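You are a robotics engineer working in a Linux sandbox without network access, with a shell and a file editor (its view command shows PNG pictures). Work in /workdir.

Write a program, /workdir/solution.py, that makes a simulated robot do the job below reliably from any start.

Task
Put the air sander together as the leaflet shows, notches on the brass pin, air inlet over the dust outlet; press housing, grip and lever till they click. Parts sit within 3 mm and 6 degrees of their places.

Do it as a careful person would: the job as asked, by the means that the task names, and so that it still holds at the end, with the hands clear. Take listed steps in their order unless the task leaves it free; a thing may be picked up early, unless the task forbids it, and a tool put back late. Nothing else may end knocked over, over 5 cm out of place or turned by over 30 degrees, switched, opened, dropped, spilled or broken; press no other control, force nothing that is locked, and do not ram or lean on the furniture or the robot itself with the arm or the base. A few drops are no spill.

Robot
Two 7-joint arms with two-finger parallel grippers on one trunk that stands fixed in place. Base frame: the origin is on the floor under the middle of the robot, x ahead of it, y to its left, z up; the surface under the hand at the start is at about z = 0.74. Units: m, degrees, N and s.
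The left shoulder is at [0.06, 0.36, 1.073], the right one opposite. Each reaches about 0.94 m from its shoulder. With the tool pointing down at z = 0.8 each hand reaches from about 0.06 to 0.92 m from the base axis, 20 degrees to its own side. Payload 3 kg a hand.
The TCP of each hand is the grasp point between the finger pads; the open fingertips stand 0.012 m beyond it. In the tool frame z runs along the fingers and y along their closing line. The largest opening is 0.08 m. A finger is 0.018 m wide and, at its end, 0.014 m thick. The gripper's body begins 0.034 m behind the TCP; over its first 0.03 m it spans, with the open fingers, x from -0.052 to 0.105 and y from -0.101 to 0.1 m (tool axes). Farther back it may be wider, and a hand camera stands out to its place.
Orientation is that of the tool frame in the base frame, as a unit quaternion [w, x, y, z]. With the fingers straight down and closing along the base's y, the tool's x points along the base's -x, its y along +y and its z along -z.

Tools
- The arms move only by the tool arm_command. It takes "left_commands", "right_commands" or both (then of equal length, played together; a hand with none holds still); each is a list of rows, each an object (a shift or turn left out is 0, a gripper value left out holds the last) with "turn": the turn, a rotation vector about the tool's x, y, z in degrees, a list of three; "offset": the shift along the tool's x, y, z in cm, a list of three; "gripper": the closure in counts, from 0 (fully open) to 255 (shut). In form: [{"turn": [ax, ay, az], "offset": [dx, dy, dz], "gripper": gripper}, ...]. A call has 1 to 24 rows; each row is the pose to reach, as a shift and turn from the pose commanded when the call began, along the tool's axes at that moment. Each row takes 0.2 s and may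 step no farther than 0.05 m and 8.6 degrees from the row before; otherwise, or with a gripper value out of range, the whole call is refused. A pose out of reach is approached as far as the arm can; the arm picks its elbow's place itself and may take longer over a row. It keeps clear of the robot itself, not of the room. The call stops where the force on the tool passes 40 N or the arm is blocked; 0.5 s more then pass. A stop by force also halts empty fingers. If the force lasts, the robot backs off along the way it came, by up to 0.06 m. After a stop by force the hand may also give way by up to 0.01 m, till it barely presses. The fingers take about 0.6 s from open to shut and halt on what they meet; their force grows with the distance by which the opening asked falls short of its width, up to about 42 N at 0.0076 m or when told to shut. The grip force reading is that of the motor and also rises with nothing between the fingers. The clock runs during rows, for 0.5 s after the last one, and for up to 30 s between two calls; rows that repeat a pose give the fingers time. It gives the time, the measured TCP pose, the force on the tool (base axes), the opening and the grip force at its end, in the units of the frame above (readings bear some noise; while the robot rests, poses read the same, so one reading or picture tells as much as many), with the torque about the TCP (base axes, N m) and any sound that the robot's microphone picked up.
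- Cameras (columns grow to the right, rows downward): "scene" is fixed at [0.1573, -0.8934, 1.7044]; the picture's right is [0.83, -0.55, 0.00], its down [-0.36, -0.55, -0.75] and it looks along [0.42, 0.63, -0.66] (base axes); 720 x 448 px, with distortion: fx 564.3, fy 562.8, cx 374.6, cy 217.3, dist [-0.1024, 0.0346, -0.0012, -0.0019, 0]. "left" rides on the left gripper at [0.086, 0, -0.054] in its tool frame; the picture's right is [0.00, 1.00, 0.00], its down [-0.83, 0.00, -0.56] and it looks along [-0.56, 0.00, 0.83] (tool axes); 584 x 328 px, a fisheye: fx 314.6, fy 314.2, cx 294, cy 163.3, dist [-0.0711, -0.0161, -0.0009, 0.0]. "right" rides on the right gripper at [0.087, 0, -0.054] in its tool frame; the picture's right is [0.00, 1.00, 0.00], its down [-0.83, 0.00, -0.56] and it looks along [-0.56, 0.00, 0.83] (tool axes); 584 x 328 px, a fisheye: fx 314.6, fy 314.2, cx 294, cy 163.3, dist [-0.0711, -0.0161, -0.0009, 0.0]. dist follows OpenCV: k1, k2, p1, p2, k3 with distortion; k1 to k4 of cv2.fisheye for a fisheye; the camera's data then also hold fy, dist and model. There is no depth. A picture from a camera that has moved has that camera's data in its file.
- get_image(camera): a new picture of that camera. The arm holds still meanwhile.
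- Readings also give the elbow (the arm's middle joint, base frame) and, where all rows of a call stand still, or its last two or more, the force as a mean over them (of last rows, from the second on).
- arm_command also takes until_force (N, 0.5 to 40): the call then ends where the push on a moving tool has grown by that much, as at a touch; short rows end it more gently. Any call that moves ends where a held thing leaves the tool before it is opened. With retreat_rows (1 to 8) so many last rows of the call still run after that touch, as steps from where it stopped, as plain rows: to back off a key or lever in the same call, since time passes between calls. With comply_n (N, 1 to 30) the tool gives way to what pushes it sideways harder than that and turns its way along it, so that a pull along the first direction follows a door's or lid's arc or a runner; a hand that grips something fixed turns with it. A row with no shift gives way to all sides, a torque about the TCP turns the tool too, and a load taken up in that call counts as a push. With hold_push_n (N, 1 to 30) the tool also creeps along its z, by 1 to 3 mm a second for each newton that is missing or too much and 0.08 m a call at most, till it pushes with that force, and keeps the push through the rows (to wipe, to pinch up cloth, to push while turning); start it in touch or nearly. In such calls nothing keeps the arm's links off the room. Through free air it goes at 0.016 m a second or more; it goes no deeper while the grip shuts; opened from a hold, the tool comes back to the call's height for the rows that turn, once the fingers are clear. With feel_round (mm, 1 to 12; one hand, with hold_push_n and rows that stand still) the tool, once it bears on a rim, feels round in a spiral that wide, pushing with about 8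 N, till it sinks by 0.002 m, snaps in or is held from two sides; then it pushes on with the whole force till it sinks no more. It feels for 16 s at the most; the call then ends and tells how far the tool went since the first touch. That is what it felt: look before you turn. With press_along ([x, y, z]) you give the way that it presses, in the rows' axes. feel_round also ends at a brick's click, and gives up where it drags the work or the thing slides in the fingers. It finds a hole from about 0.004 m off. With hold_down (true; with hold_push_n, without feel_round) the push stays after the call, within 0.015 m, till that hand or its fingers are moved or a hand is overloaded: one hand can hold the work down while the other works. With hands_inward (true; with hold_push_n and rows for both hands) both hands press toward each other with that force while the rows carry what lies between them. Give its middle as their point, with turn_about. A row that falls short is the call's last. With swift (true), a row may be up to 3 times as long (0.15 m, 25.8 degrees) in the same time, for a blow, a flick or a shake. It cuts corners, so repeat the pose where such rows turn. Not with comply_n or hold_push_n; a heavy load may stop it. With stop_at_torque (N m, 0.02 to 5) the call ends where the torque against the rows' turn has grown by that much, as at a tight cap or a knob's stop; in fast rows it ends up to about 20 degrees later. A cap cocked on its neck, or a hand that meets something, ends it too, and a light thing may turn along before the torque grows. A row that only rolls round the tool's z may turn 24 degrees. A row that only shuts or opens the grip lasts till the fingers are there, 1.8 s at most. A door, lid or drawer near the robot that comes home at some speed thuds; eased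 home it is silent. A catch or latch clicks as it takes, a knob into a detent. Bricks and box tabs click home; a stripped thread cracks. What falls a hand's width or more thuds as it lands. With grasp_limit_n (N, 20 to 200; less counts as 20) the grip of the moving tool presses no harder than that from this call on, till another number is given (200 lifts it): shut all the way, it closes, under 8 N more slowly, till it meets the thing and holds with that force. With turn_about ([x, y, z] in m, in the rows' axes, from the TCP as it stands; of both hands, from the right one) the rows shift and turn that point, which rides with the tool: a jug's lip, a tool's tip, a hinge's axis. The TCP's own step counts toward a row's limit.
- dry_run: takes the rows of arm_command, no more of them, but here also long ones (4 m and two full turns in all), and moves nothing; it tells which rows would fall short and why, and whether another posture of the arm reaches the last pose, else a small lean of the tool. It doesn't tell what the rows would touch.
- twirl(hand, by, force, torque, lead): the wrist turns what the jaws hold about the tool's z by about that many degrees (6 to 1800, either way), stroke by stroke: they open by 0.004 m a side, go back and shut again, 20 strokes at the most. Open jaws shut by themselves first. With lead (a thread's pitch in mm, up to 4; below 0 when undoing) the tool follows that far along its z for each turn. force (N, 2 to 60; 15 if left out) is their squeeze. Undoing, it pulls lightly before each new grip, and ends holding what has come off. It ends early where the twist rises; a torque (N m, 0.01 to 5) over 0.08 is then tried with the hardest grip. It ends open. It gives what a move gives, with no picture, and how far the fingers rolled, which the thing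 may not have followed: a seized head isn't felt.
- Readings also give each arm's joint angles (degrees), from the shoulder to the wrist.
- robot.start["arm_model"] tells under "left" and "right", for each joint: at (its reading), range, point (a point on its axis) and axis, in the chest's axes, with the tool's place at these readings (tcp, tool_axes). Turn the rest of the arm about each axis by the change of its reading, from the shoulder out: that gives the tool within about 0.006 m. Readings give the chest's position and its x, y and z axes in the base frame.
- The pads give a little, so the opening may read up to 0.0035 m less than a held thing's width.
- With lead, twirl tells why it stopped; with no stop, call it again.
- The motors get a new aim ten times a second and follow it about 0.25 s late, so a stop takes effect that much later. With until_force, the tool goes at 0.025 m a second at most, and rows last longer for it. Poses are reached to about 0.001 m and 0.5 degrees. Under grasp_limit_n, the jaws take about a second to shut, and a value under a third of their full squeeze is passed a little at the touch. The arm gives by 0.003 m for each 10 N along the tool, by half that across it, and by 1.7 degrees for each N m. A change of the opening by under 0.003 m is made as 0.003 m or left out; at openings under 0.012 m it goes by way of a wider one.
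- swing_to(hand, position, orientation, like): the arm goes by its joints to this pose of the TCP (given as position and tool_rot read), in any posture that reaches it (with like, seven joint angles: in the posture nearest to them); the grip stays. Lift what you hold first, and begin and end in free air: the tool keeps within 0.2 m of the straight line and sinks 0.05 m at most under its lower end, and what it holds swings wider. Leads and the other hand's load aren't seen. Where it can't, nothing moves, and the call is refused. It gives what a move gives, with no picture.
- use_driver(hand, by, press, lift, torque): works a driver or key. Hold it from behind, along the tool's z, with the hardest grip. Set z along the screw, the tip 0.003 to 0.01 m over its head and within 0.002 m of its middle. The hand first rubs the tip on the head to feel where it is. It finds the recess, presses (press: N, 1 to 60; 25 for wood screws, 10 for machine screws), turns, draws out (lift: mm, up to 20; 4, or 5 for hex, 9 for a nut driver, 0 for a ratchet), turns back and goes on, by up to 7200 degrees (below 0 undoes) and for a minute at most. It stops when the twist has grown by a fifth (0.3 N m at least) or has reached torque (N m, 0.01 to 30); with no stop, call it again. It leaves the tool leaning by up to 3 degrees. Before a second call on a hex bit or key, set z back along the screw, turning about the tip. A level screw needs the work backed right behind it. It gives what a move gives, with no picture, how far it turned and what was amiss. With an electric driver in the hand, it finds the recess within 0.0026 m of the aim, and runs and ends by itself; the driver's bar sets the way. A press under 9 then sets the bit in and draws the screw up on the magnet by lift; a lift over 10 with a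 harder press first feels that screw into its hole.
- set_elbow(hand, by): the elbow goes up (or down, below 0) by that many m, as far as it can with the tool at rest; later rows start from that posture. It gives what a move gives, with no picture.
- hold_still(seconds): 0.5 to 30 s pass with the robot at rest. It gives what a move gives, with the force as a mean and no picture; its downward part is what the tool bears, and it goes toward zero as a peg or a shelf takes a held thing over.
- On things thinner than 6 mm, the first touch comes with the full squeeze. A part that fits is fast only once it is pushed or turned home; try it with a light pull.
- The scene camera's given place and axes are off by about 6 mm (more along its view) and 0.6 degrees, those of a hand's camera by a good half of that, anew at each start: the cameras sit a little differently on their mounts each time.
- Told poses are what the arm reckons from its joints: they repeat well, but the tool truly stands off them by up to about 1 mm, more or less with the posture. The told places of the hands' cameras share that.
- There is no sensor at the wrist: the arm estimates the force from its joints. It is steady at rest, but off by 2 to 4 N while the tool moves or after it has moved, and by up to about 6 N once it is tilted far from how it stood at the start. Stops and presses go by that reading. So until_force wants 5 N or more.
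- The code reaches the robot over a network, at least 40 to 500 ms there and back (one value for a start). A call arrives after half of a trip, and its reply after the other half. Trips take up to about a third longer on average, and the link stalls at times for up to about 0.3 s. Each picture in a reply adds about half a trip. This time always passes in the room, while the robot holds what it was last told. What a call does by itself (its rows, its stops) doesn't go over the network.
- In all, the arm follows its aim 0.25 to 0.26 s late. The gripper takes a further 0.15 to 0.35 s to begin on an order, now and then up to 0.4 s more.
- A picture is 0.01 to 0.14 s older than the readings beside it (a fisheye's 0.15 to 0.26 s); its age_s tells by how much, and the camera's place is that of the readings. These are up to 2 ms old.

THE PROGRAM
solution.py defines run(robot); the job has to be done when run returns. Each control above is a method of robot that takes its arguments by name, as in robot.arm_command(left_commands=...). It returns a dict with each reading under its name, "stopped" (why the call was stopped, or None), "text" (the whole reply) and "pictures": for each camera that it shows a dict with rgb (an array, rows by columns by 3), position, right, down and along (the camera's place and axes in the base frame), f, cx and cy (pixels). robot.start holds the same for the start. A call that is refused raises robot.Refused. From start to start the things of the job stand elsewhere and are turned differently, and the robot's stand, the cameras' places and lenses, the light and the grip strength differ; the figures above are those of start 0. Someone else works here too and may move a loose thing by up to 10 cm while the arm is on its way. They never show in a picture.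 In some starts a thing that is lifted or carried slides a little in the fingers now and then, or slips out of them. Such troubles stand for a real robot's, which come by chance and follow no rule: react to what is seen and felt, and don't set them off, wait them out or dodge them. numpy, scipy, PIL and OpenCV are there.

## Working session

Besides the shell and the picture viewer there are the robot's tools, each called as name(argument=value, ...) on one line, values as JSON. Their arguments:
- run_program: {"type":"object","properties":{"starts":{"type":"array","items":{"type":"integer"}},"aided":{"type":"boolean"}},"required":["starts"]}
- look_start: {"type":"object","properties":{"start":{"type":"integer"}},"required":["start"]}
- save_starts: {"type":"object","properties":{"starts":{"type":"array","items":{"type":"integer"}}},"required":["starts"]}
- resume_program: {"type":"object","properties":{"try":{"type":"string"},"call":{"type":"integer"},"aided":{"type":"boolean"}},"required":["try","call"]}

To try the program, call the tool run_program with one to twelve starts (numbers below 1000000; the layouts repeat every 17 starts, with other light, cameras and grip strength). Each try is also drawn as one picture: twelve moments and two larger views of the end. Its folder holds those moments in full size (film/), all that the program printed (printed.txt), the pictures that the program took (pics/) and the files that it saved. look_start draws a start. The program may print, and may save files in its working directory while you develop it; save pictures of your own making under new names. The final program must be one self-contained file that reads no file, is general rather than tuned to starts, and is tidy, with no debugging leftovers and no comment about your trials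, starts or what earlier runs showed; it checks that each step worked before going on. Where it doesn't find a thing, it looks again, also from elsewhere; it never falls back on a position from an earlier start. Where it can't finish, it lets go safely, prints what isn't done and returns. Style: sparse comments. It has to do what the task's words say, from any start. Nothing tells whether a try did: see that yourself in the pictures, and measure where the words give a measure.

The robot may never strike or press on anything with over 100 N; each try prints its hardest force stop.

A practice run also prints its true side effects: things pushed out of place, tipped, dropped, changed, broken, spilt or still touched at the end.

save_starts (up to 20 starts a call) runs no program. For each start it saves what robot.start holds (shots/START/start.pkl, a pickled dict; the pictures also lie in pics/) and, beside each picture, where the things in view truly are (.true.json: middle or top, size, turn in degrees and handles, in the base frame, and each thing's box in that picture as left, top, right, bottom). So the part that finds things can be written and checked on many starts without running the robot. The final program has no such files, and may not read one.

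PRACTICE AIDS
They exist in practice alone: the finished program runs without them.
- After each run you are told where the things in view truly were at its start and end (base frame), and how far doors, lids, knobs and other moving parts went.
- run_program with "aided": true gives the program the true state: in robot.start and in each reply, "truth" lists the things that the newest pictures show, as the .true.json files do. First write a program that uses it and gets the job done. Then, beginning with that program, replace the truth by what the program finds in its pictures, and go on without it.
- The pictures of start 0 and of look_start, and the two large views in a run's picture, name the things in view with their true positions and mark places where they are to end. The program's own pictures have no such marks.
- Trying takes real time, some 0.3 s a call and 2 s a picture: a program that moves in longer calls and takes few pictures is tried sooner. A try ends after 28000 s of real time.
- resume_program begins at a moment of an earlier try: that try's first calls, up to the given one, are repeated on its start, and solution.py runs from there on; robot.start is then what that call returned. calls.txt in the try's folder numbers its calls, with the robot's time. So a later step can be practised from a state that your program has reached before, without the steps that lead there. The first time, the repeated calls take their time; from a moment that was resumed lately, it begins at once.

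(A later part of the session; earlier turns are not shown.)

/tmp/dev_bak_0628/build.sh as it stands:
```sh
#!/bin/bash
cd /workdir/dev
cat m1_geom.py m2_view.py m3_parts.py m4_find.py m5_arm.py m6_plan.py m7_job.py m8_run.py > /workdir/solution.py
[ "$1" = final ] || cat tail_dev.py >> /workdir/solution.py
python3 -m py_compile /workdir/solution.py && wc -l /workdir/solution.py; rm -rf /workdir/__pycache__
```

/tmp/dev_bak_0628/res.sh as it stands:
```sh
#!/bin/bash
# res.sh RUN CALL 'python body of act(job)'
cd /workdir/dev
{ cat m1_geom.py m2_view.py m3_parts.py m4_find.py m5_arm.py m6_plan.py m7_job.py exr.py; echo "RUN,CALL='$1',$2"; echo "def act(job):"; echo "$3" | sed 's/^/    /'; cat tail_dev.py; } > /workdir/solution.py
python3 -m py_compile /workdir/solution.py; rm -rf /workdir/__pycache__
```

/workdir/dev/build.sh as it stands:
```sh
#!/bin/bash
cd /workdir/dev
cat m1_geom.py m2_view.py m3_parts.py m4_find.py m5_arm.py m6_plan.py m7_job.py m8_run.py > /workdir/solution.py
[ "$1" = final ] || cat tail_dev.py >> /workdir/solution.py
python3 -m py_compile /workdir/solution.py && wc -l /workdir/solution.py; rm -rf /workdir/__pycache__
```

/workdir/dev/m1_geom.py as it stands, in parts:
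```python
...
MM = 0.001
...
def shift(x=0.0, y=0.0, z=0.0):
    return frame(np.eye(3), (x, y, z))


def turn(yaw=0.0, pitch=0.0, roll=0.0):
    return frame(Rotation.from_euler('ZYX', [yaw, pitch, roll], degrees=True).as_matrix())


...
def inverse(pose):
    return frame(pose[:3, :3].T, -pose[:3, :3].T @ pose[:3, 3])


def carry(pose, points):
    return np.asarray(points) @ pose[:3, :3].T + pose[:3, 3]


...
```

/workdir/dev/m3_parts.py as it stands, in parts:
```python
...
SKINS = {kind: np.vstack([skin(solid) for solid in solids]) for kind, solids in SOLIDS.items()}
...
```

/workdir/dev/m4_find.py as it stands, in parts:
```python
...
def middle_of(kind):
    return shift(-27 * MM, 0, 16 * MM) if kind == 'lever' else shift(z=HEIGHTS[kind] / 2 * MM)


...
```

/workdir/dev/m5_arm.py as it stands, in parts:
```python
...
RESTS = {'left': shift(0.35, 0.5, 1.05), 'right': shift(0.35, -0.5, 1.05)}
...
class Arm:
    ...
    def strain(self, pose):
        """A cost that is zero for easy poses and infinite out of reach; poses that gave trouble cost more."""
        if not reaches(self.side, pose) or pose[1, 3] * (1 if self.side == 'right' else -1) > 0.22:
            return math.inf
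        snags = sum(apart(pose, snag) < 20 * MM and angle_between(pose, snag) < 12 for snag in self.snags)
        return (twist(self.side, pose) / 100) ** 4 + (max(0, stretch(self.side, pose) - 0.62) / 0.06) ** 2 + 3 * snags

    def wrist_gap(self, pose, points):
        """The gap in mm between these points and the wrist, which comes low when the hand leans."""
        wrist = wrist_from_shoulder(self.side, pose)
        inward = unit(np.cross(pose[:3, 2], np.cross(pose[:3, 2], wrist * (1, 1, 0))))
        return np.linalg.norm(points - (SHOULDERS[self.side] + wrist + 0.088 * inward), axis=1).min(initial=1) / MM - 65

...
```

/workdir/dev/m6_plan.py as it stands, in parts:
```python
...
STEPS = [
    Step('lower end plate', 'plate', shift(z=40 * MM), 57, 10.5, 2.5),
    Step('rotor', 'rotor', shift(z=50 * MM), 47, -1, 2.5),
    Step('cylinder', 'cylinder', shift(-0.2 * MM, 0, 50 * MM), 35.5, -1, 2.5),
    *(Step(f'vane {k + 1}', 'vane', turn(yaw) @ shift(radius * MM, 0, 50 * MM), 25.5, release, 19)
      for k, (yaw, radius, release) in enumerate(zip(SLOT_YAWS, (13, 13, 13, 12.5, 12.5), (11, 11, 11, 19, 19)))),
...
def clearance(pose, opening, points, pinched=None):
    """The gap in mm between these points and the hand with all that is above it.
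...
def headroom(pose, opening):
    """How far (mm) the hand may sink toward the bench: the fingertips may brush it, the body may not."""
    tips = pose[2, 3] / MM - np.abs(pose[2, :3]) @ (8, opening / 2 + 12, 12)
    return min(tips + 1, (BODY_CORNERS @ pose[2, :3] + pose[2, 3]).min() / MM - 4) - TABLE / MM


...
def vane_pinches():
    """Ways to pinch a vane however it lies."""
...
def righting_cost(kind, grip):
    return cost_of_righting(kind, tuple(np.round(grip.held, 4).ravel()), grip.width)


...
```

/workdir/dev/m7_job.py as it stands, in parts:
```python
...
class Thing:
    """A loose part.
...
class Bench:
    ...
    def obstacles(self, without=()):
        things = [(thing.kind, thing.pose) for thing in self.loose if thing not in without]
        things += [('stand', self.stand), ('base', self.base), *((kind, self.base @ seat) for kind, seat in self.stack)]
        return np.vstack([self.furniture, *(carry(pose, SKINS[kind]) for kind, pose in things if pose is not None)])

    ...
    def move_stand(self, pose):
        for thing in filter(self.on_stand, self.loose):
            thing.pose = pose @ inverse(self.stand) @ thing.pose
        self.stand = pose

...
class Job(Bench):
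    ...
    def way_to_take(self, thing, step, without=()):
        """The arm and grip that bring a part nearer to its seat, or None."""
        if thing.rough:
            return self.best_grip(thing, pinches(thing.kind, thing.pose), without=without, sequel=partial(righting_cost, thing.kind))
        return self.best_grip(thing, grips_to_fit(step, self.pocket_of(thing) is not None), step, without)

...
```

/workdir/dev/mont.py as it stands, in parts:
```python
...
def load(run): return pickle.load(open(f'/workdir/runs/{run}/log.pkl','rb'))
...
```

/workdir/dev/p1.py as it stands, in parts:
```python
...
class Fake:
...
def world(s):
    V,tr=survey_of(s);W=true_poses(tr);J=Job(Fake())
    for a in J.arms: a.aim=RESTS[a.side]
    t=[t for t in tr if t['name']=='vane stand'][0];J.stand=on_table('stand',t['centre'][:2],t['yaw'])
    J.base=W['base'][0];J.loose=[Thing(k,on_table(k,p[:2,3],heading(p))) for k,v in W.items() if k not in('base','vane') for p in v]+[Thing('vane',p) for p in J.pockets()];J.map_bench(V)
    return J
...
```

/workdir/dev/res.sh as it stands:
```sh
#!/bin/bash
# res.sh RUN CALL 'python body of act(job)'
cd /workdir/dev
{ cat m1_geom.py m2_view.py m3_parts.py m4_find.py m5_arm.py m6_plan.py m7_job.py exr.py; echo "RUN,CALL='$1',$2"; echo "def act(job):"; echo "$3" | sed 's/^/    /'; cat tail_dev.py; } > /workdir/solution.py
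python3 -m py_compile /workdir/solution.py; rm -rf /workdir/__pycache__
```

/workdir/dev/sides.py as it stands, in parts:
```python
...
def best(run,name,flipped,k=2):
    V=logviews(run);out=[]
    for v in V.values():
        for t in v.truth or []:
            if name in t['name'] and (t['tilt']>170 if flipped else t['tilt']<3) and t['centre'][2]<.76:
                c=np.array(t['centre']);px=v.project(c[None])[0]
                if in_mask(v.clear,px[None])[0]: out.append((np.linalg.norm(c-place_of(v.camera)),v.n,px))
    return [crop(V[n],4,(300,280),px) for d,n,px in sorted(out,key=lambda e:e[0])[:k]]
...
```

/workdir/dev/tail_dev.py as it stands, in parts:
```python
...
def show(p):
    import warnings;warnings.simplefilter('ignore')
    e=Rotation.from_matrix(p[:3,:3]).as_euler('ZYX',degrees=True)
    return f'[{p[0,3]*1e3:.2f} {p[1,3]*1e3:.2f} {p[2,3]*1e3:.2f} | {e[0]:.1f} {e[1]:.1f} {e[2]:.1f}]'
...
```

View /workdir/dev/a.png

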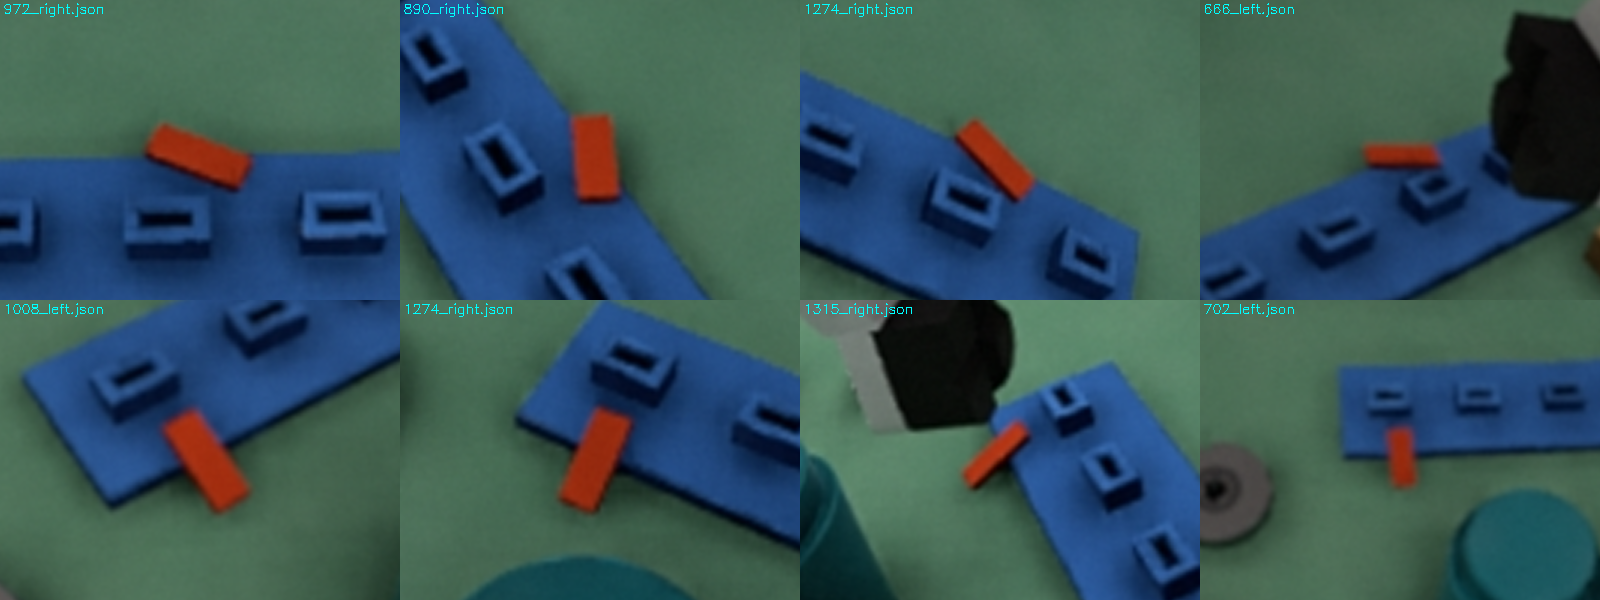

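```bash
cd /workdir/dev; cat sv.py; cat exr.py; cat chaos.sh; cat chaos.py; cat ed.py; cat fin.py
```

```text
import glob
from pics import *
src=open('/workdir/dev/ex6.py').read();exec(src[:src.index('def calibrate')])
def survey_of(s):
    run=glob.glob(f'/workdir/runs/01[12]_start{s}')[0].split('/')[-1]
    V=list(logviews(run).values());L=pickle.load(open(f'/workdir/runs/{run}/log.pkl','rb'))
    T={}
    for t in L[-1]['truth']+[t for v in V for t in v.truth]:
        if not any(k[0]==t['name'] and np.linalg.norm(np.subtract(k[1],t['centre']))<.005 for k in T): T[(t['name'],tuple(t['centre']))]=t
    return V,list(T.values())
if __name__=='__main__':
    T=[]
    for s in (37,48):
        V,tr=survey_of(s)
        T+=[cv2.resize(v.image.clip(0,255).astype(np.uint8)[::-1,::-1,::-1],None,fx=.9,fy=.9,interpolation=cv2.INTER_AREA) for v in V]
    sheet(T,3)
    for s in range(34,51):
        V,tr=survey_of(s);W=true_poses(tr);lf=[t for t in tr if t['name']=='leaflet']
        line=f'{s} '
        if lf:
            L=shift(*lf[0]['centre'][:2],.74)@turn(lf[0]['yaw']+90);line+=f"{lf[0]['centre'][:2]} {lf[0]['yaw']} "
            def rel(p): q=inverse(L)@p;return f'({-q[0,3]*1e3-96.5:.0f},{q[1,3]*1e3:.0f})'
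            for k,v in sorted(W.items()):
                r=''.join(rel(p) for p in v if abs((inverse(L)@p)[1,3])<.32 and -(inverse(L)@p)[0,3]-.0965<.12)
                if r: line+=' '+k[:3]+r
        print(line)

def restore(robot):
    L=pickle.load(open(f'/workdir/runs/{RUN}/log.pkl','rb'));P=[l for l in L if l['kind']=='pic']
    robot.n=CALL;job=Job(robot);last=[l for l in P if l['n']<=CALL][-1]
    for arm in job.arms:
        l=[l for l in P if l['cam']==arm.side and l['dz']][-1];arm.mounting[:]=l['mounting'];arm.set_height_error(l['dz'])
        robot.log.append(dict(l,n=0,tag='old'))
    job.base,job.stack,job.stand=last['base'],list(last['stack']),last['stand']
    S=[l for l in P if l['tag']=='prepare/survey'];robot.log+=S
    A={a.side:a for a in job.arms}
    V=[View(l['pic'],np.array(l['state'][l['cam']+'_position']),l['state'][l['cam']+'_opening'],A[l['cam']].mounting) for l in S]
    first=[l for l in P if l['n']>S[-1]['n'] and l['loose']][0];robot.log.append(first)
    job.loose=[Thing(k,p) for k,p in first['loose']];job.map_bench(V);job.surveys=1
    job.loose=[Thing(k,p) for k,p in last['loose']]
    return job

def finish(job,upto=99):
    try:
        for step in STEPS[len(job.stack):upto]: job.persist(partial(job.advance, step), 20)
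    except Trouble as trouble: print(trouble)
    print('stack',len(job.stack))

def run(robot):
    job=restore(robot);act(job)
#!/bin/bash
cd /workdir/dev; ./build.sh; echo "SEED=$1" >> /workdir/solution.py; cat chaos.py >> /workdir/solution.py; [ -n "$2" ] && echo "ODDS.update($2)" >> /workdir/solution.py; python3 -m py_compile /workdir/solution.py; rm -rf /workdir/__pycache__

# ---- drop tests: the fingers are opened on purpose on the way
ODDS={'lever':.8,'housing':.7,'grip':.7,'cylinder':.6,'rotor':.6,'plate':.4,'bearing':.6,'vane':.35}
CH={'armed':None,'done':set(),'step':0,'broken':False,'rng':None}
def rng():
    if CH['rng'] is None: CH['rng']=np.random.default_rng(int(abs(JOB[0].arms[0].mounting[0])*1e9)%100000+SEED)
    return CH['rng']
def drop_on(self,poses,k):
    load=self.load;self.load=None;rows=[];poses=poses[:k+3]
    for i,pose in enumerate(poses):
        step=DOWN@inverse(self.aim)@pose@DOWN
        rows.append({'offset':(100*place_of(step)).tolist(),'turn':Rotation.from_matrix(step[:3,:3]).as_rotvec(degrees=True).tolist()})
        if i>=k-1: rows[-1]['gripper']=int(255*(1-min(80,load.width+14)/80))
    self.took(self.robot.arm_command(**{self.side+'_commands':rows}),poses[-1])
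    self.set_opening(min(80,load.width+14))
    note('CHAOS drop',load.kind,show(self.pose));print('test drop:',load.kind,round((self.pose[2,3]-TABLE)*1e3))
    raise Dropped(load.kind,place_of(self.pose))
_swing=Arm.swing
def swing(self,target):
    if self.load and CH['armed'] and 'aim_point' in DEPTH and apart(self.aim,target)>.03:
        CH['armed']=None;poses=self.line(target,25);k=int(rng().random()**1.3*len(poses)*.9);a=max(0,k-3)
        if a: _swing(self,poses[a-1])
        drop_on(self,poses[a:],k-a)
    _swing(self,target)
Arm.swing=swing
_insert=Job.insert
class Drilled(Exception): pass
def insert(self,arm,step,twirl):
    CH['armed']=None
    if CH['step'] not in CH['done']:
        CH['done'].add(CH['step'])
        if CH['broken'] or rng().random()<ODDS[step.kind]:
            if rng().random()<.5:
                h=rng().uniform(65,190);target=raised(arm.aim,max(5,h-(arm.aim[2,3]-TABLE)/MM))@turn(0,*rng().uniform(-8,8,2)*(h>100))
                poses=arm.line(target,15);drop_on(arm,poses,len(poses)-1)
            CH['armed']=True
            if CH['broken']: self.aim_point(arm,step,twirl)
    if CH['broken']: raise Drilled()
    _insert(self,arm,step,twirl)
Job.insert=insert
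def work(self):
    self.persist(self.prepare,4);failed=[]
    for n,step in enumerate(STEPS):
        CH['step']=n
        if CH['broken'] and step.kind in('plate','vane'): continue
        try: self.persist(partial(self.advance,step),20)
        except Drilled: note('DRILLED',step.name)
        except Trouble as t:
            print('FAILED',step.name,t);note('FAILED',step.name,t)
            with suppress(Trouble): self.empty_hands()
            if step.kind=='vane': self.stack.append((step.kind,step.seat))
            else:
                CH['broken']=True;Job.examine=lambda self,step: None
    self.stack=STEPS
    self.stack=[(s.kind,s.seat) for s in STEPS] if not any(a.load for a in self.arms) else [(s.kind,s.seat) for s in STEPS[:-1]]
Job.work=work
class F:
    def __init__(s,name): s.name=name;s.s=open(name).read()
    def rep(s,a,b,new):
        i=s.s.index(a);j=s.s.index(b,i+1) if b else len(s.s);s.s=s.s[:i]+new+s.s[j:];return s
    def sub(s,old,new):
        assert s.s.count(old)==1,(s.s.count(old),old);s.s=s.s.replace(old,new);return s
    def __enter__(s): return s
    def __exit__(s,t,*a):
        if t is None: open(s.name,'w').write(s.s)
import pickle,sys,numpy as np
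run=sys.argv[1]
L=pickle.load(open(f'../runs/{run}/log.pkl','rb'))
P=[l for l in L if l['kind']=='pic' and l['truth']]
best={}
for l in P:
    T=l['truth'];b=[t for t in T if t['name']=='sander base']
    if not b or l['base'] is None: continue
    b=b[0];yaw=np.radians(b['yaw']);R=np.array([[np.cos(yaw),-np.sin(yaw)],[np.sin(yaw),np.cos(yaw)]])
    axis=np.array(b['centre'][:2])-R@[0.0117,0];G={}
    for t in T:
        if 'centre' not in t or t['name']=='sander base': continue
        d=(np.array(t['centre'][:2])-axis)@R*1e3
        if np.linalg.norm(d)<50 and 0.77<t['centre'][2]<0.86:
            G.setdefault(t['name'],[]).append((t['centre'][2]*1e3-740,*d,(t['yaw']-b['yaw']+180)%360-180,min(t['tilt'],180-t['tilt']),l['n']))
    for k,v in G.items():
        if k=='rotor vane':
            for e in v: best[k,round(np.degrees(np.arctan2(e[2],e[1]))/72)]=e
        elif k=='end plate':
            for e in v: best[k,e[0]>60]=e
        else: best[k,0]=v[0]
w=lambda a,p:(a+p/2)%p-p/2
out=[];bad=False
for (k,i),(z,x,y,yaw,tilt,n) in sorted(best.items()):
    if k=='rotor vane': goal,dy=(63,12.4*np.cos(np.radians(72*i)),12.4*np.sin(np.radians(72*i))),w(yaw-72*i,180)
    elif k=='end plate': goal,dy=(81 if i else 45,0,0),yaw
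    elif k=='slotted rotor': goal,dy=(63,0,0),w(yaw,72)
    elif k=='motor cylinder': goal,dy=(63,0,0),yaw
    elif k=='ball bearing': goal,dy=(90.5,0,0),0
    elif k=='sander housing': goal,dy=(74,28.7,0),yaw
    elif k=='palm grip': goal,dy=(102,0,0),0
    else: continue
    d=np.linalg.norm(np.array([z,x,y])-goal);out.append(f"{k.split()[-1][:3]}{d:.0f}/{dy:.0f}"+(f't{tilt}' if tilt>2 else '')+('!' if d>2.6 or abs(dy)>4 or tilt>4 else ''))
print(run,len(out),' '.join(out))
```

```bash
cd /workdir/dev; cat > q1.py <<'EOF'
from p1 import *
import collections
def why(J,th):
    pts=J.obstacles((th,));pts=pts[np.linalg.norm(pts[:,:2]-th.pose[:2,3],axis=1)<.3]
    groups={'furn':J.furniture,'stand':carry(J.stand,SKINS['stand']),'base':carry(J.base,SKINS['base'])}
    for o in J.loose:
        if o is not th: groups[o.kind+str(id(o)%97)]=carry(o.pose,SKINS[o.kind])
    C=collections.Counter();best=[]
    for arm in J.arms:
        for g in vane_pinches():
            h=th.pose@g.pick
            if h[2,2]<.5: continue
            r=[]
            if arm.strain(h)==math.inf: r.append('reach')
            if headroom(h,g.opening)<=0: r.append('head')
            gaps={k:clearance(h,g.opening,p,g.width) for k,p in groups.items()}
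            r+=[k for k,x in gaps.items() if x<2]
            if arm.wrist_gap(h,pts)<2: r.append('wrist')
            rc=righting_cost('vane',g)
            if rc==math.inf: r.append('pass')
            C[(arm.side[0],*r)]+=1
            if len(r)<=1: best.append((arm.side[0],r,show(h),g.width,round(headroom(h,g.opening),1),{k:round(x,1) for k,x in gaps.items() if x<5},round(rc,1)))
    for k,n in sorted(C.items(),key=lambda e:len(e[0]))[:10]: print('  ',k,n)
    for b in best[:25]: print('     ',*b)
if __name__=='__main__':
    J=world(40);print(show(J.stand));J.move_stand(shift(-.026)@J.stand)
    J.loose=[t for t in J.loose if t.kind not in('vane','rotor','cylinder')]
    f=J.furniture;print('leaflet front',[(y,round(f[(abs(f[:,1]-y)<.01)&(f[:,0]>.8)][:,0].min(),3)) for y in(-.2,-.15,-.1,-.05,0)])
    for c,yaw,tilt in(((839,-181,747.4),65,0),((786,-59,746),6,-18)):
        pose=shift(*np.array(c)*MM)@turn(yaw,tilt)@turn(0,90)@turn(90)@inverse(middle_of('vane'))
        th=Thing('vane',pose);J.loose.append(th);print(show(pose),J.way_to_take(th,STEPS[3]));why(J,th);J.loose.pop()
EOF
python3 q1.py
```

```text
[832.00 -133.00 740.00 | -88.0 0.0 0.0]Traceback (most recent call last):
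  File "/workdir/dev/q1.py", line 28, in <module>
    f=J.furniture;print('leaflet front',[(y,round(f[(abs(f[:,1]-y)<.01)&(f[:,0]>.8)][:,0].min(),3)) for y in(-.2,-.15,-.1,-.05,0)])
                                                  ~~~~~~~~~~~~~~~~~~~~~~~~~~~~~~~~~~~~~~~~~~~^^
    return umr_minimum(a, axis, None, out, keepdims, initial, where)
ValueError: zero-size array to reduction operation minimum which has no identity
```

```bash
cd /workdir/dev; sed -i 's/\[:,0\].min(),3)/[:,0].min(initial=9),3)/' q1.py; python3 q1.py
```

```text
[832.00 -133.00 740.00 | -88.0 0.0 0.0]
leaflet front [(-0.2, np.float64(9.0)), (-0.15, np.float64(9.0)), (-0.1, np.float64(0.928)), (-0.05, np.float64(0.908)), (0, np.float64(0.916))]
[833.72 -192.33 747.40 | 155.0 0.0 90.0] None
   ('l', 'reach') 8
   ('r', 'pass') 11
   ('r', 'stand') 4
   ('r', 'reach') 8
   ('l', 'reach', 'pass') 44
   ('l', 'reach', 'stand') 4
   ('r', 'reach', 'pass') 33
   ('r', 'housing50', 'pass') 2
   ('r', 'furn', 'pass') 1
   ('l', 'reach', 'stand', 'pass') 14
      l ['reach'] [835.06 -192.69 758.00 | 85.0 0.0 -0.0] 9.100000000000001 7.0 {'stand': 2.1} 9.0
      l ['reach'] [844.28 -169.67 758.00 | -115.0 0.0 0.0] 9.100000000000001 7.0 {} 9.0
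      l ['reach'] [842.94 -169.31 758.00 | -95.0 0.0 0.0] 9.100000000000001 7.0 {} 9.0
      l ['reach'] [845.42 -170.47 758.00 | -135.0 0.0 0.0] 9.100000000000001 7.0 {} 9.0
      l ['reach'] [834.80 -195.68 758.00 | 85.0 0.0 -0.0] 9.100000000000001 7.0 {} 6.6
      l ['reach'] [845.55 -166.95 758.00 | -115.0 0.0 0.0] 9.100000000000001 7.0 {} 6.6
      l ['reach'] [843.20 -166.32 758.00 | -95.0 0.0 0.0] 9.100000000000001 7.0 {} 6.6
      l ['reach'] [847.54 -168.35 758.00 | -135.0 0.0 0.0] 9.100000000000001 7.0 {} 6.6
      r ['pass'] [841.65 -182.23 759.82 | 155.0 14.0 -0.0] 24.3 7.2 {} inf
      r ['pass'] [841.65 -182.23 759.82 | -25.0 -14.0 0.0] 24.3 7.2 {} inf
      r ['pass'] [838.70 -180.86 760.82 | 155.0 28.0 -0.0] 24.3 7.5 {} inf
      r ['stand'] [833.72 -192.33 758.00 | 65.0 -0.0 -0.0] 9.100000000000001 7.0 {'stand': -6.1} 9.0
      r ['reach'] [835.06 -192.69 758.00 | 85.0 0.0 -0.0] 9.100000000000001 7.0 {'stand': 2.1} 9.0
      r ['stand'] [832.58 -191.53 758.00 | 45.0 0.0 -0.0] 9.100000000000001 7.0 {'stand': -4.9} 9.0
      r ['reach'] [844.28 -169.67 758.00 | -115.0 0.0 0.0] 9.100000000000001 7.0 {} 9.0
      r ['reach'] [842.94 -169.31 758.00 | -95.0 0.0 0.0] 9.100000000000001 7.0 {} 9.0
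      r ['reach'] [845.42 -170.47 758.00 | -135.0 0.0 0.0] 9.100000000000001 7.0 {} 9.0
      r ['stand'] [832.45 -195.05 758.00 | 65.0 -0.0 -0.0] 9.100000000000001 7.0 {'stand': -6.1} 6.6
      r ['reach'] [834.80 -195.68 758.00 | 85.0 0.0 -0.0] 9.100000000000001 7.0 {} 6.6
      r ['stand'] [830.46 -193.65 758.00 | 45.0 0.0 -0.0] 9.100000000000001 7.0 {'stand': -16.0} 6.6
      r ['reach'] [845.55 -166.95 758.00 | -115.0 0.0 0.0] 9.100000000000001 7.0 {} 6.6
      r ['reach'] [843.20 -166.32 758.00 | -95.0 0.0 0.0] 9.100000000000001 7.0 {} 6.6
      r ['reach'] [847.54 -168.35 758.00 | -135.0 0.0 0.0] 9.100000000000001 7.0 {} 6.6
      r ['pass'] [839.25 -178.09 759.82 | -95.0 14.0 0.0] 9.100000000000001 7.2 {'stand': 4.7} inf
      r ['pass'] [840.23 -178.35 759.82 | 65.0 -14.0 -0.0] 9.100000000000001 7.2 {} inf
[774.18 -60.24 742.14 | 96.0 0.0 72.0] None
   ('r', 'stand') 2
   ('l', 'reach', 'stand') 2
   ('l', 'reach', 'pass') 3
   ('r', 'stand', 'housing50') 4
   ('r', 'stand', 'pass') 4
   ('r', 'housing50', 'pass') 2
   ('r', 'reach', 'pass') 3
   ('l', 'head', 'stand', 'housing50') 4
   ('l', 'reach', 'stand', 'housing50') 4
   ('l', 'reach', 'stand', 'pass') 10
      r ['stand'] [794.48 -59.48 759.87 | 165.1 16.9 -6.3] 9.100000000000001 4.8 {'stand': -15.8} 9.0
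      r ['stand'] [797.25 -60.22 760.74 | 165.1 16.9 -6.3] 9.100000000000001 5.7 {'stand': -12.7} 6.6
```

```bash
cd /workdir/dev; ./build.sh
```

```text
2354 /workdir/solution.py
```

run_program(starts=[91], aided=true)

```text
start 91: the program ran to its end; ended at 1360 s after 642 calls; force stops 0; side effects: none; picture: runs/029_start91/film.png
truly, at the start (base frame, m): sander base middle [0.653, 0.038, 0.788], turned -84.0 degrees; end plate middle [0.768, 0.02, 0.745], turned -166.0 degrees; end plate middle [0.492, 0.168, 0.745], turned 178.0 degrees; motor cylinder middle [0.734, 0.19, 0.753], turned 32.0 degrees; slotted rotor middle [0.588, 0.179, 0.753], turned -70.0 degrees; rotor vane middle [0.83, -0.054, 0.759], turned -88.0 degrees; rotor vane middle [0.831, -0.094, 0.759], turned -88.0 degrees; rotor vane middle [0.832, -0.134, 0.759], turned -88.0 degrees; rotor vane middle [0.833, -0.174, 0.759], turned -88.0 degrees; rotor vane middle [0.834, -0.213, 0.759], turned -88.0 degrees; ball bearing middle [0.713, 0.377, 0.744], turned -119.0 degrees; sander housing middle [0.705, -0.126, 0.774], turned -108.0 degrees; palm grip middle [0.832, 0.316, 0.749], turned -171.0 degrees; throttle lever middle [0.575, -0.202, 0.746], turned -104.0 degrees; lever rest middle [0.75, -0.235, 0.747], turned -90.0 degrees; vane stand middle [0.832, -0.134, 0.747], turned -88.0 degrees
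truly, at the end (base frame, m): sander base middle [0.654, 0.038, 0.788], turned -84.0 degrees; sander housing middle [0.655, 0.021, 0.814], turned -84.0 degrees; palm grip middle [0.652, 0.049, 0.842], turned 149.0 degrees; throttle lever middle [0.655, 0.027, 0.852], turned -84.0 degrees
the cylinder has slipped out of the fingers
the sander is assembled
calls 642 clock 1359.2
```

```bash
cd /workdir/dev; awk '$2>780 && $2<1000' ../runs/028_start91/calls.txt | tr '\n' ';' | cut -c1-3500; echo; cat t.sh; ./t.sh 029_start91 150 330 170 | head -90
```

```text
367 780.8 s arm_command;368 783.2 s arm_command;369 787.7 s arm_command;370 789.5 s arm_command;371 791.9 s arm_command;372 792.4 s get_image;373 794.2 s arm_command;374 797.0 s swing_to;375 800.0 s swing_to;376 802.4 s arm_command;377 802.8 s get_image;378 805.8 s arm_command;379 809.1 s swing_to;380 812.5 s arm_command;381 813.1 s get_image;382 815.0 s arm_command;383 817.3 s arm_command;384 820.1 s arm_command;385 821.8 s arm_command;386 824.4 s arm_command;387 826.0 s arm_command;388 827.8 s arm_command;389 830.1 s swing_to;390 832.4 s swing_to;391 834.6 s arm_command;392 835.0 s get_image;393 839.7 s swing_to;394 841.1 s arm_command;395 841.5 s get_image;396 846.1 s swing_to;397 849.2 s swing_to;398 850.6 s arm_command;399 851.0 s get_image;400 855.2 s swing_to;401 857.3 s swing_to;402 859.6 s arm_command;403 860.1 s get_image;404 862.8 s arm_command;405 865.5 s swing_to;406 868.0 s arm_command;407 868.4 s get_image;408 872.2 s arm_command;409 874.8 s swing_to;410 877.2 s arm_command;411 877.7 s get_image;412 880.4 s arm_command;413 883.2 s swing_to;414 885.6 s arm_command;415 886.2 s get_image;416 890.2 s arm_command;417 892.9 s swing_to;418 895.3 s arm_command;419 895.8 s get_image;420 898.6 s arm_command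;421 902.0 s swing_to;422 905.5 s arm_command;423 906.0 s get_image;424 908.1 s arm_command;425 910.2 s arm_command;426 913.0 s arm_command;427 914.9 s arm_command;428 917.5 s arm_command;429 919.5 s arm_command;430 921.2 s arm_command;431 923.5 s swing_to;432 925.8 s swing_to;433 928.1 s arm_command;434 928.6 s get_image;435 931.0 s arm_command;436 933.1 s arm_command;437 935.3 s arm_command;438 937.6 s arm_command;439 942.2 s arm_command;440 943.9 s arm_command;441 946.3 s arm_command;442 946.8 s get_image;443 948.6 s arm_command;444 950.1 s swing_to;445 952.7 s arm_command;446 953.2 s get_image;447 956.1 s arm_command;448 958.7 s swing_to;449 961.2 s arm_command;450 961.7 s get_image;451 966.1 s arm_command;452 968.4 s swing_to;453 971.0 s swing_to;454 973.1 s arm_command;455 973.5 s get_image;456 975.6 s swing_to;457 977.3 s swing_to;458 978.8 s arm_command;459 979.3 s get_image;460 981.6 s swing_to;461 983.6 s swing_to;462 985.1 s swing_to;463 986.8 s swing_to;464 988.3 s arm_command;465 988.8 s get_image;466 990.9 s swing_to;467 993.5 s swing_to;468 995.6 s arm_command;469 996.1 s get_image;470 998.1 s swing_to;471 999.9 s swing_to;

#!/bin/bash
# t.sh RUN from to : compact trace
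awk -v a=$2 -v b=$3 '$1>=a && $1<=b' /workdir/runs/$1/trace.txt | sed 's/the force on the tool changed by as much as was asked; the commanded pose now lies on the row.s line, as far along as the tool got/touch/; s/ 0\.0 0\.0\]/]/g; s/  */ /g' | grep -v "> aim_point\|= inspect\|= find\|> find\|> let_go\|= advance\|touch$" | cut -c1-${4:-130}
 151 settle cylinder -> ([733.55 190.08 740.00 | 32.6] 0.86)
 156 = lower 2.50 7 [ 0 0 1000] -> 0.17
 158 fit cylinder_edges view158 d [-0.10 -0.30 0.00 | -0.2] 0.88
 159 > insert left cylinder 0
 160 ! stopped in row 4 (left hand): the held thing left the tool; the commanded pose is now the measured one
 160 X aim_point Dropped('the cylinder has slipped out of the fingers')
 160 X insert Dropped('the cylinder has slipped out of the fingers')
 160 X advance Dropped('the cylinder has slipped out of the fingers')
 160 > advance cylinder
 160 > search cylinder
 165 > inspect cylinder[738.89 191.25 740.00 | 28.4]
 168 settle cylinder -> ([739.57 191.35 740.00 | 29.4] 0.87)
 168 notch view168 -> ([739.57 191.35 740.00 | 29.4] 1.21)
 168 > pick cylinder[739.57 191.35 740.00 | 29.4] left Grip([0.00 0.00 24.00 | -10.0] w47/68 c0.4 0)
 172 settle cylinder -> ([739.70 190.92 740.00 | 28.1] 0.91)
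 175 = lower 2.50 7 [ 0 0 1000] -> 0.27
 177 fit cylinder_edges view177 d [0.63 -0.59 0.00 | -0.2] 0.85
 178 > insert left cylinder 0
 184 fit <lambda> view184 d [0.00 0.01 0.04 | 0.2 -0.2 0.0] 0.74
 184 fit base_edges view184 d [-0.03 0.17 0.00 | 0.0] 1.00
 184 = aim_point -> [651.85 49.35 790.00 | -84.7]
 188 = lower 1.50 13 -> 0.84
 190 > advance cylinder
 190 > examine cylinder
 191 fit base_edges view191 d [-0.41 0.12 0.00 | 0.2] 1.00
 191 fit fitted_edges view191 d [0.42 -0.28 -0.35 | -0.1 0.3 0.1] 0.85
 191 = examine -> [652.69 50.32 790.65 | -84.5 0.3 0.1]
 191 > advance vane 1
 191 > inspect vane[828.87 -52.41 746.30 | 91.1]
 195 settle vane -> ([828.62 -52.51 746.30 | 91.7] 1.00)
 195 > draw_stand vane 1
 207 settle stand -> ([832.40 -133.87 740.00 | 91.5] 0.87)
 210 = lower 2.50 7 [-174 -5 985] -> 0.05
 214 = draw_stand -> True
 214 > advance vane 1
 214 > inspect vane[815.13 -53.85 746.30 | 91.5]
 219 settle vane -> ([815.01 -54.40 746.30 | 91.5] 1.00)
 219 > draw_stand vane 1
 219 = draw_stand -> False
 219 > make_way vane[815.01 -54.40 746.30 | 91.5] vane 1
 219 > pick vane[815.01 -54.40 746.30 | 91.5] right Grip([0.00 -2.92 30.82 | 90.0 14.0 0.0] w9/20 c5.2 0)
 223 settle vane -> ([815.64 -54.16 746.30 | 91.5] 1.00)
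 223 foot [815.64 -54.16 746.30 | 91.5] -> [816.51 -54.14 746.32 | 91.5]
 226 = lower 2.50 7 [-242 -7 970] -> -0.27
 228 > put_aside right
 235 = lower 1.00 6 -> 5.25
 237 > advance vane 1
 237 > inspect vane[464.02 -76.19 740.03 | -0.2 -0.1 -0.9]
 245 > relocate vane[464.02 -76.19 740.03 | -0.2 -0.1 -0.9] (view241 view245)
 245 locate vane -> ([464.81 -47.95 740.85 | -0.0 0.0 90.0] 0.99)
 245 = relocate -> True
 245 > pick vane[464.81 -47.95 741.40 | -0.0 0.0 90.0] right Grip([-0.00 10.60 28.00 | 90.0 90.0 0.0] w9/20 c8.6 0)
 249 settle vane -> ([464.47 -47.95 741.40 | -0.2 0.0 90.0] 0.96)
 252 = lower 1.00 7 [ 0 0 1000] -> 2.67
 254 > hand_over right vane 1
 266 = lower 1.50 7 [229 670 706] -> 0.35
 269 = hand_over -> (left Grip([-3.00 0.00 29.50 | 180.0] w2/28 c1.0 0))
 269 > insert left vane 1 0
 276 fit <lambda> view276 d [-0.27 -0.16 0.00 | 0.0] 1.00
 276 fit base_edges view276 d [0.15 0.03 0.00 | -0.0] 1.00
 276 fit rotor_edges view276 d [-0.40 -0.07 0.00 | 0.1] 1.00
 276 = aim_point -> [653.17 36.88 790.00 | -84.3]
 280 = lower 1.00 7 -> 0.12
 282 > advance vane 1
 282 > examine vane 1
 283 fit base_edges view283 d [0.00 -0.12 0.00 | 0.0] 0.99
 283 fit rotor_edges view283 d [0.11 0.04 0.00 | 0.0] 1.00
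 283 in_slot view283 -> False
 287 fit base_edges view287 d [-0.07 -0.21 0.00 | -0.1] 1.00
 287 fit rotor_edges view287 d [0.33 -0.07 0.00 | -0.1] 1.00
 287 in_slot view287 -> True
 287 = examine -> [652.82 36.48 790.00 | -84.5]
 287 > advance vane 2
 287 > inspect vane[815.93 -93.78 746.30 | 91.5]
 298 settle vane -> ([815.09 -94.14 746.30 | 91.7] 1.00)
 298 > draw_stand vane 2
 298 = draw_stand -> False
 298 > make_way vane[815.09 -94.14 746.30 | 91.7] vane 2
 298 > pick vane[815.09 -94.14 746.30 | 91.7] right Grip([0.00 -2.92 30.82 | 90.0 14.0 0.0] w9/20 c4.8 0)
 302 settle vane -> ([815.72 -94.11 746.30 | 91.7] 1.00)
 302 foot [815.72 -94.11 746.30 | 91.7] -> [815.72 -94.11 746.30 | 91.7]
 307 = lower 2.50 7 [-242 -7 970] -> 0.30
 309 > put_aside right
 315 = lower 1.00 6 -> 5.14
 317 > advance vane 2
 317 > inspect vane[703.86 -388.13 740.02 | -45.0 0.0 -0.9]
 325 > relocate vane[703.86 -388.13 740.02 | -45.0 0.0 -0.9] (view321 view325)
 325 locate vane -> ([703.88 -388.28 739.26 | 135.0] 1.00)
 325 = relocate -> True
 325 > pick vane[703.88 -388.28 740.00 | 135.0] right Grip([3.00 -0.00 29.50 | 180.0] w2/28 c1.4 180)
```

```bash
cd /workdir/dev; ./res.sh 029_start91 330 'job.stack=[(s.kind,s.seat) for s in STEPS[:6]];job.loose=[];job.stand=None;job.drawn=17
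job.survey();job.last_seen=np.array([.8,-.1,.8])
try: job.persist(partial(job.advance, STEPS[6]), 4)
except Trouble as t: print(t)
pickle.dump(dict(base=job.base,stand=job.stand,stack=job.stack,loose=[(t.kind,t.pose) for t in job.loose],furniture=job.furniture,screens=job.screens,spots=job.spots),open("state.pkl","wb"))'
```

```text
(no output)
```

resume_program(try="028_start91", call=458, aided=true)

```text
start 91: the program ran to its end; ended at 1239 s after 131 calls; force stops 0; side effects: none; picture: runs/030_start91/film.png
truly, at the start (base frame, m): sander base middle [0.653, 0.038, 0.788], turned -84.0 degrees; end plate middle [0.768, 0.02, 0.745], turned -166.0 degrees; end plate middle [0.492, 0.168, 0.745], turned 178.0 degrees; motor cylinder middle [0.734, 0.19, 0.753], turned 32.0 degrees; slotted rotor middle [0.588, 0.179, 0.753], turned -70.0 degrees; rotor vane middle [0.83, -0.054, 0.759], turned -88.0 degrees; rotor vane middle [0.831, -0.094, 0.759], turned -88.0 degrees; rotor vane middle [0.832, -0.134, 0.759], turned -88.0 degrees; rotor vane middle [0.833, -0.174, 0.759], turned -88.0 degrees; rotor vane middle [0.834, -0.213, 0.759], turned -88.0 degrees; ball bearing middle [0.713, 0.377, 0.744], turned -119.0 degrees; sander housing middle [0.705, -0.126, 0.774], turned -108.0 degrees; palm grip middle [0.832, 0.316, 0.749], turned -171.0 degrees; throttle lever middle [0.575, -0.202, 0.746], turned -104.0 degrees; lever rest middle [0.75, -0.235, 0.747], turned -90.0 degrees; vane stand middle [0.832, -0.134, 0.747], turned -88.0 degrees
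truly, at the end (base frame, m): sander base middle [0.653, 0.038, 0.788], turned -84.0 degrees; end plate middle [0.768, 0.02, 0.745], turned -166.0 degrees; end plate middle [0.652, 0.05, 0.785], turned -85.0 degrees; motor cylinder middle [0.652, 0.049, 0.803], turned -85.0 degrees; slotted rotor middle [0.652, 0.05, 0.803], turned -85.0 degrees; rotor vane middle [0.786, -0.059, 0.746], turned -85.0 degrees; rotor vane middle [0.839, -0.181, 0.747], turned -25.0 degrees; ball bearing middle [0.713, 0.377, 0.744], turned -119.0 degrees; sander housing middle [0.705, -0.126, 0.774], turned -108.0 degrees; palm grip middle [0.832, 0.316, 0.749], turned -171.0 degrees; throttle lever middle [0.575, -0.202, 0.746], turned -104.0 degrees
the vane cannot be reached
the hand met something on its way to the vane
the vane cannot be reached
the vane cannot be reached
it has not worked after many tries
calls 461 clock 1237.6
```

```bash
cd /workdir/dev; ./t.sh 030_start91 0 999 190 | head -70; cat > q2.py <<'EOF'
from q1 import *
S=pickle.load(open('../runs/030_start91/state.pkl','rb'))
J=Job(Fake())
for a in J.arms: a.aim=RESTS[a.side]
for k in('base','stand','stack','furniture','screens','spots'): setattr(J,k,S[k])
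J.loose=[Thing(k,p) for k,p in S['loose']]
if __name__=='__main__':
  print(show(J.stand))
  for th in J.loose:
    if th.kind=='vane': print(show(th.middle),J.way_to_take(th,STEPS[3]));why(J,th)
EOF
python3 q2.py
```

```text
 330 > survey 
 356 = survey -> <6>
 356 > advance vane 4
 356 > search vane
 373 > follow_hunches vane (view361 view370 view373)
 373 hunches vane [[787, -61, 751], [837, -181, 752]]
 373 > inspect vane[786.68 -48.36 750.60 | 0.0 0.0 90.0]
 381 > relocate vane[786.68 -48.36 750.60 | 0.0 0.0 90.0] (view377 view381)
 381 locate vane -> ([774.59 -60.42 742.62 | -91.9 -20.8 -68.0] 0.97)
 381 = relocate -> True
 381 > inspect vane[836.81 -168.21 752.15 | 0.0 0.0 90.0]
 389 > relocate vane[837.61 -167.12 752.15 | 0.2 0.0 90.0] (view385 view389)
 389 locate vane -> ([845.10 -169.53 747.41 | -24.8 0.0 90.0] 0.88)
 389 = relocate -> True
 389 = follow_hunches -> True
 389 > inspect vane[774.59 -60.42 742.96 | -91.9 -20.8 -68.0]
 398 > relocate vane[774.59 -60.42 742.96 | -91.9 -20.8 -68.0] (view394 view398)
 398 locate vane -> ([797.71 -58.08 751.37 | -92.2 -21.6 111.4] 0.98)
 398 = relocate -> True
 398 > make_way vane[774.33 -60.56 743.02 | -92.2 -21.6 -68.6] vane 4
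 398 X make_way Trouble('the vane cannot be reached')
 398 X advance Trouble('the vane cannot be reached')
 398 > advance vane 4
 398 > inspect vane[844.16 -170.75 747.40 | -25.0 -0.0 90.0]
 406 > relocate vane[845.20 -169.66 747.40 | -24.8 0.0 90.0] (view402 view406)
 406 locate vane -> ([834.39 -192.41 748.91 | -27.5 13.6 -94.8] 0.99)
 406 = relocate -> True
 406 > draw_stand vane 4
 406 = draw_stand -> False
 406 > make_way vane[845.44 -170.07 748.51 | -27.5 13.6 85.2] vane 4
 406 > pick vane[845.44 -170.07 748.51 | -27.5 13.6 85.2] right Grip([-0.11 13.42 12.82 | 57.2 56.1 -37.8] w9/20 c26.1 0)
 410 settle vane -> ([844.30 -170.86 748.51 | -27.5 13.6 85.2] 0.93)
 416 = lower 1.00 7 [-117 -352 929] -> 5.15
 416 X pick Trouble('the hand met something on its way to the vane')
 416 X make_way Trouble('the hand met something on its way to the vane')
 416 X advance Trouble('the hand met something on its way to the vane')
 416 > advance vane 4
 416 > inspect vane[844.30 -170.86 748.51 | -27.5 13.6 85.2]
 425 > relocate vane[844.31 -170.49 748.51 | -27.5 13.6 85.2] (view421 view425)
 425 locate vane -> ([834.09 -192.51 749.72 | -26.9 9.7 -95.4] 0.99)
 425 = relocate -> True
 425 > draw_stand vane 4
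 425 = draw_stand -> False
 425 > make_way vane[845.00 -170.14 748.20 | -26.9 9.7 84.6] vane 4
 425 X make_way Trouble('the vane cannot be reached')
 425 X advance Trouble('the vane cannot be reached')
 425 > advance vane 4
 425 > inspect vane[774.33 -60.56 743.02 | -92.2 -21.6 -68.6]
 434 > relocate vane[774.33 -60.56 743.02 | -92.2 -21.6 -68.6] (view430 view434)
 434 locate vane -> ([773.64 -60.68 743.53 | -91.1 -19.0 -69.9] 0.95)
 434 = relocate -> True
 434 > make_way vane[773.64 -60.68 742.84 | -91.1 -19.0 -69.9] vane 4
 434 > survey 
 461 = survey -> <6>
 461 X make_way Trouble('the vane cannot be reached')
 461 X advance Trouble('the vane cannot be reached')
[815.76 -134.46 740.00 | 91.9 0.0 0.0]
[785.41 -59.51 746.90 | -91.1 -19.0 -69.9] None
   ('l', 'stand') 2
   ('r', 'stand') 2
   ('l', 'stand', 'housing11') 2
   ('l', 'stand', 'pass') 2
   ('l', 'head', 'pass') 2
   ('r', 'stand', 'housing11') 2
   ('r', 'stand', 'pass') 2
   ('l', 'stand', 'base', 'plate79') 1
   ('l', 'stand', 'housing11', 'pass') 4
   ('l', 'head', 'plate79', 'pass') 2
      l ['stand'] [793.60 -55.03 760.37 | -174.3 18.9 20.1] 9.100000000000001 1.0 {'stand': -8.7, 'plate79': 4.0} 9.0
      l ['stand'] [796.42 -54.75 761.34 | -174.3 18.9 20.1] 9.100000000000001 2.0 {'stand': -8.0, 'plate79': 4.3} 6.6
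      r ['stand'] [793.60 -55.03 760.37 | -174.3 18.9 20.1] 9.100000000000001 1.0 {'stand': -8.7, 'plate79': 4.0} 9.0
      r ['stand'] [796.42 -54.75 761.34 | -174.3 18.9 20.1] 9.100000000000001 2.0 {'stand': -8.0, 'plate79': 4.3} 6.6
[838.26 -182.52 749.36 | -27.1 9.7 84.6] None
   ('l', 'reach') 3
   ('r', 'reach') 3
   ('l', 'reach', 'pass') 6
   ('l', 'reach', 'stand') 9
   ('r', 'reach', 'pass') 6
   ('r', 'stand', 'pass') 4
   ('r', 'head', 'stand') 1
   ('r', 'reach', 'stand') 9
   ('l', 'reach', 'stand', 'pass') 49
   ('l', 'reach', 'head', 'stand') 1
      l ['reach'] [846.88 -172.09 758.39 | -136.1 -8.3 -7.3] 9.100000000000001 3.7 {} 9.0
      l ['reach'] [849.01 -170.04 757.96 | -136.1 -8.3 -7.3] 9.100000000000001 3.3 {'furn': 5.0} 6.6
      l ['reach'] [835.77 -196.98 760.76 | 83.5 1.7 10.9] 9.100000000000001 5.6 {'stand': 3.3} 6.6
      r ['reach'] [846.88 -172.09 758.39 | -136.1 -8.3 -7.3] 9.100000000000001 3.7 {} 9.0
      r ['reach'] [849.01 -170.04 757.96 | -136.1 -8.3 -7.3] 9.100000000000001 3.3 {'furn': 5.0} 6.6
      r ['reach'] [835.77 -196.98 760.76 | 83.5 1.7 10.9] 9.100000000000001 5.6 {'stand': 3.3} 6.6
```

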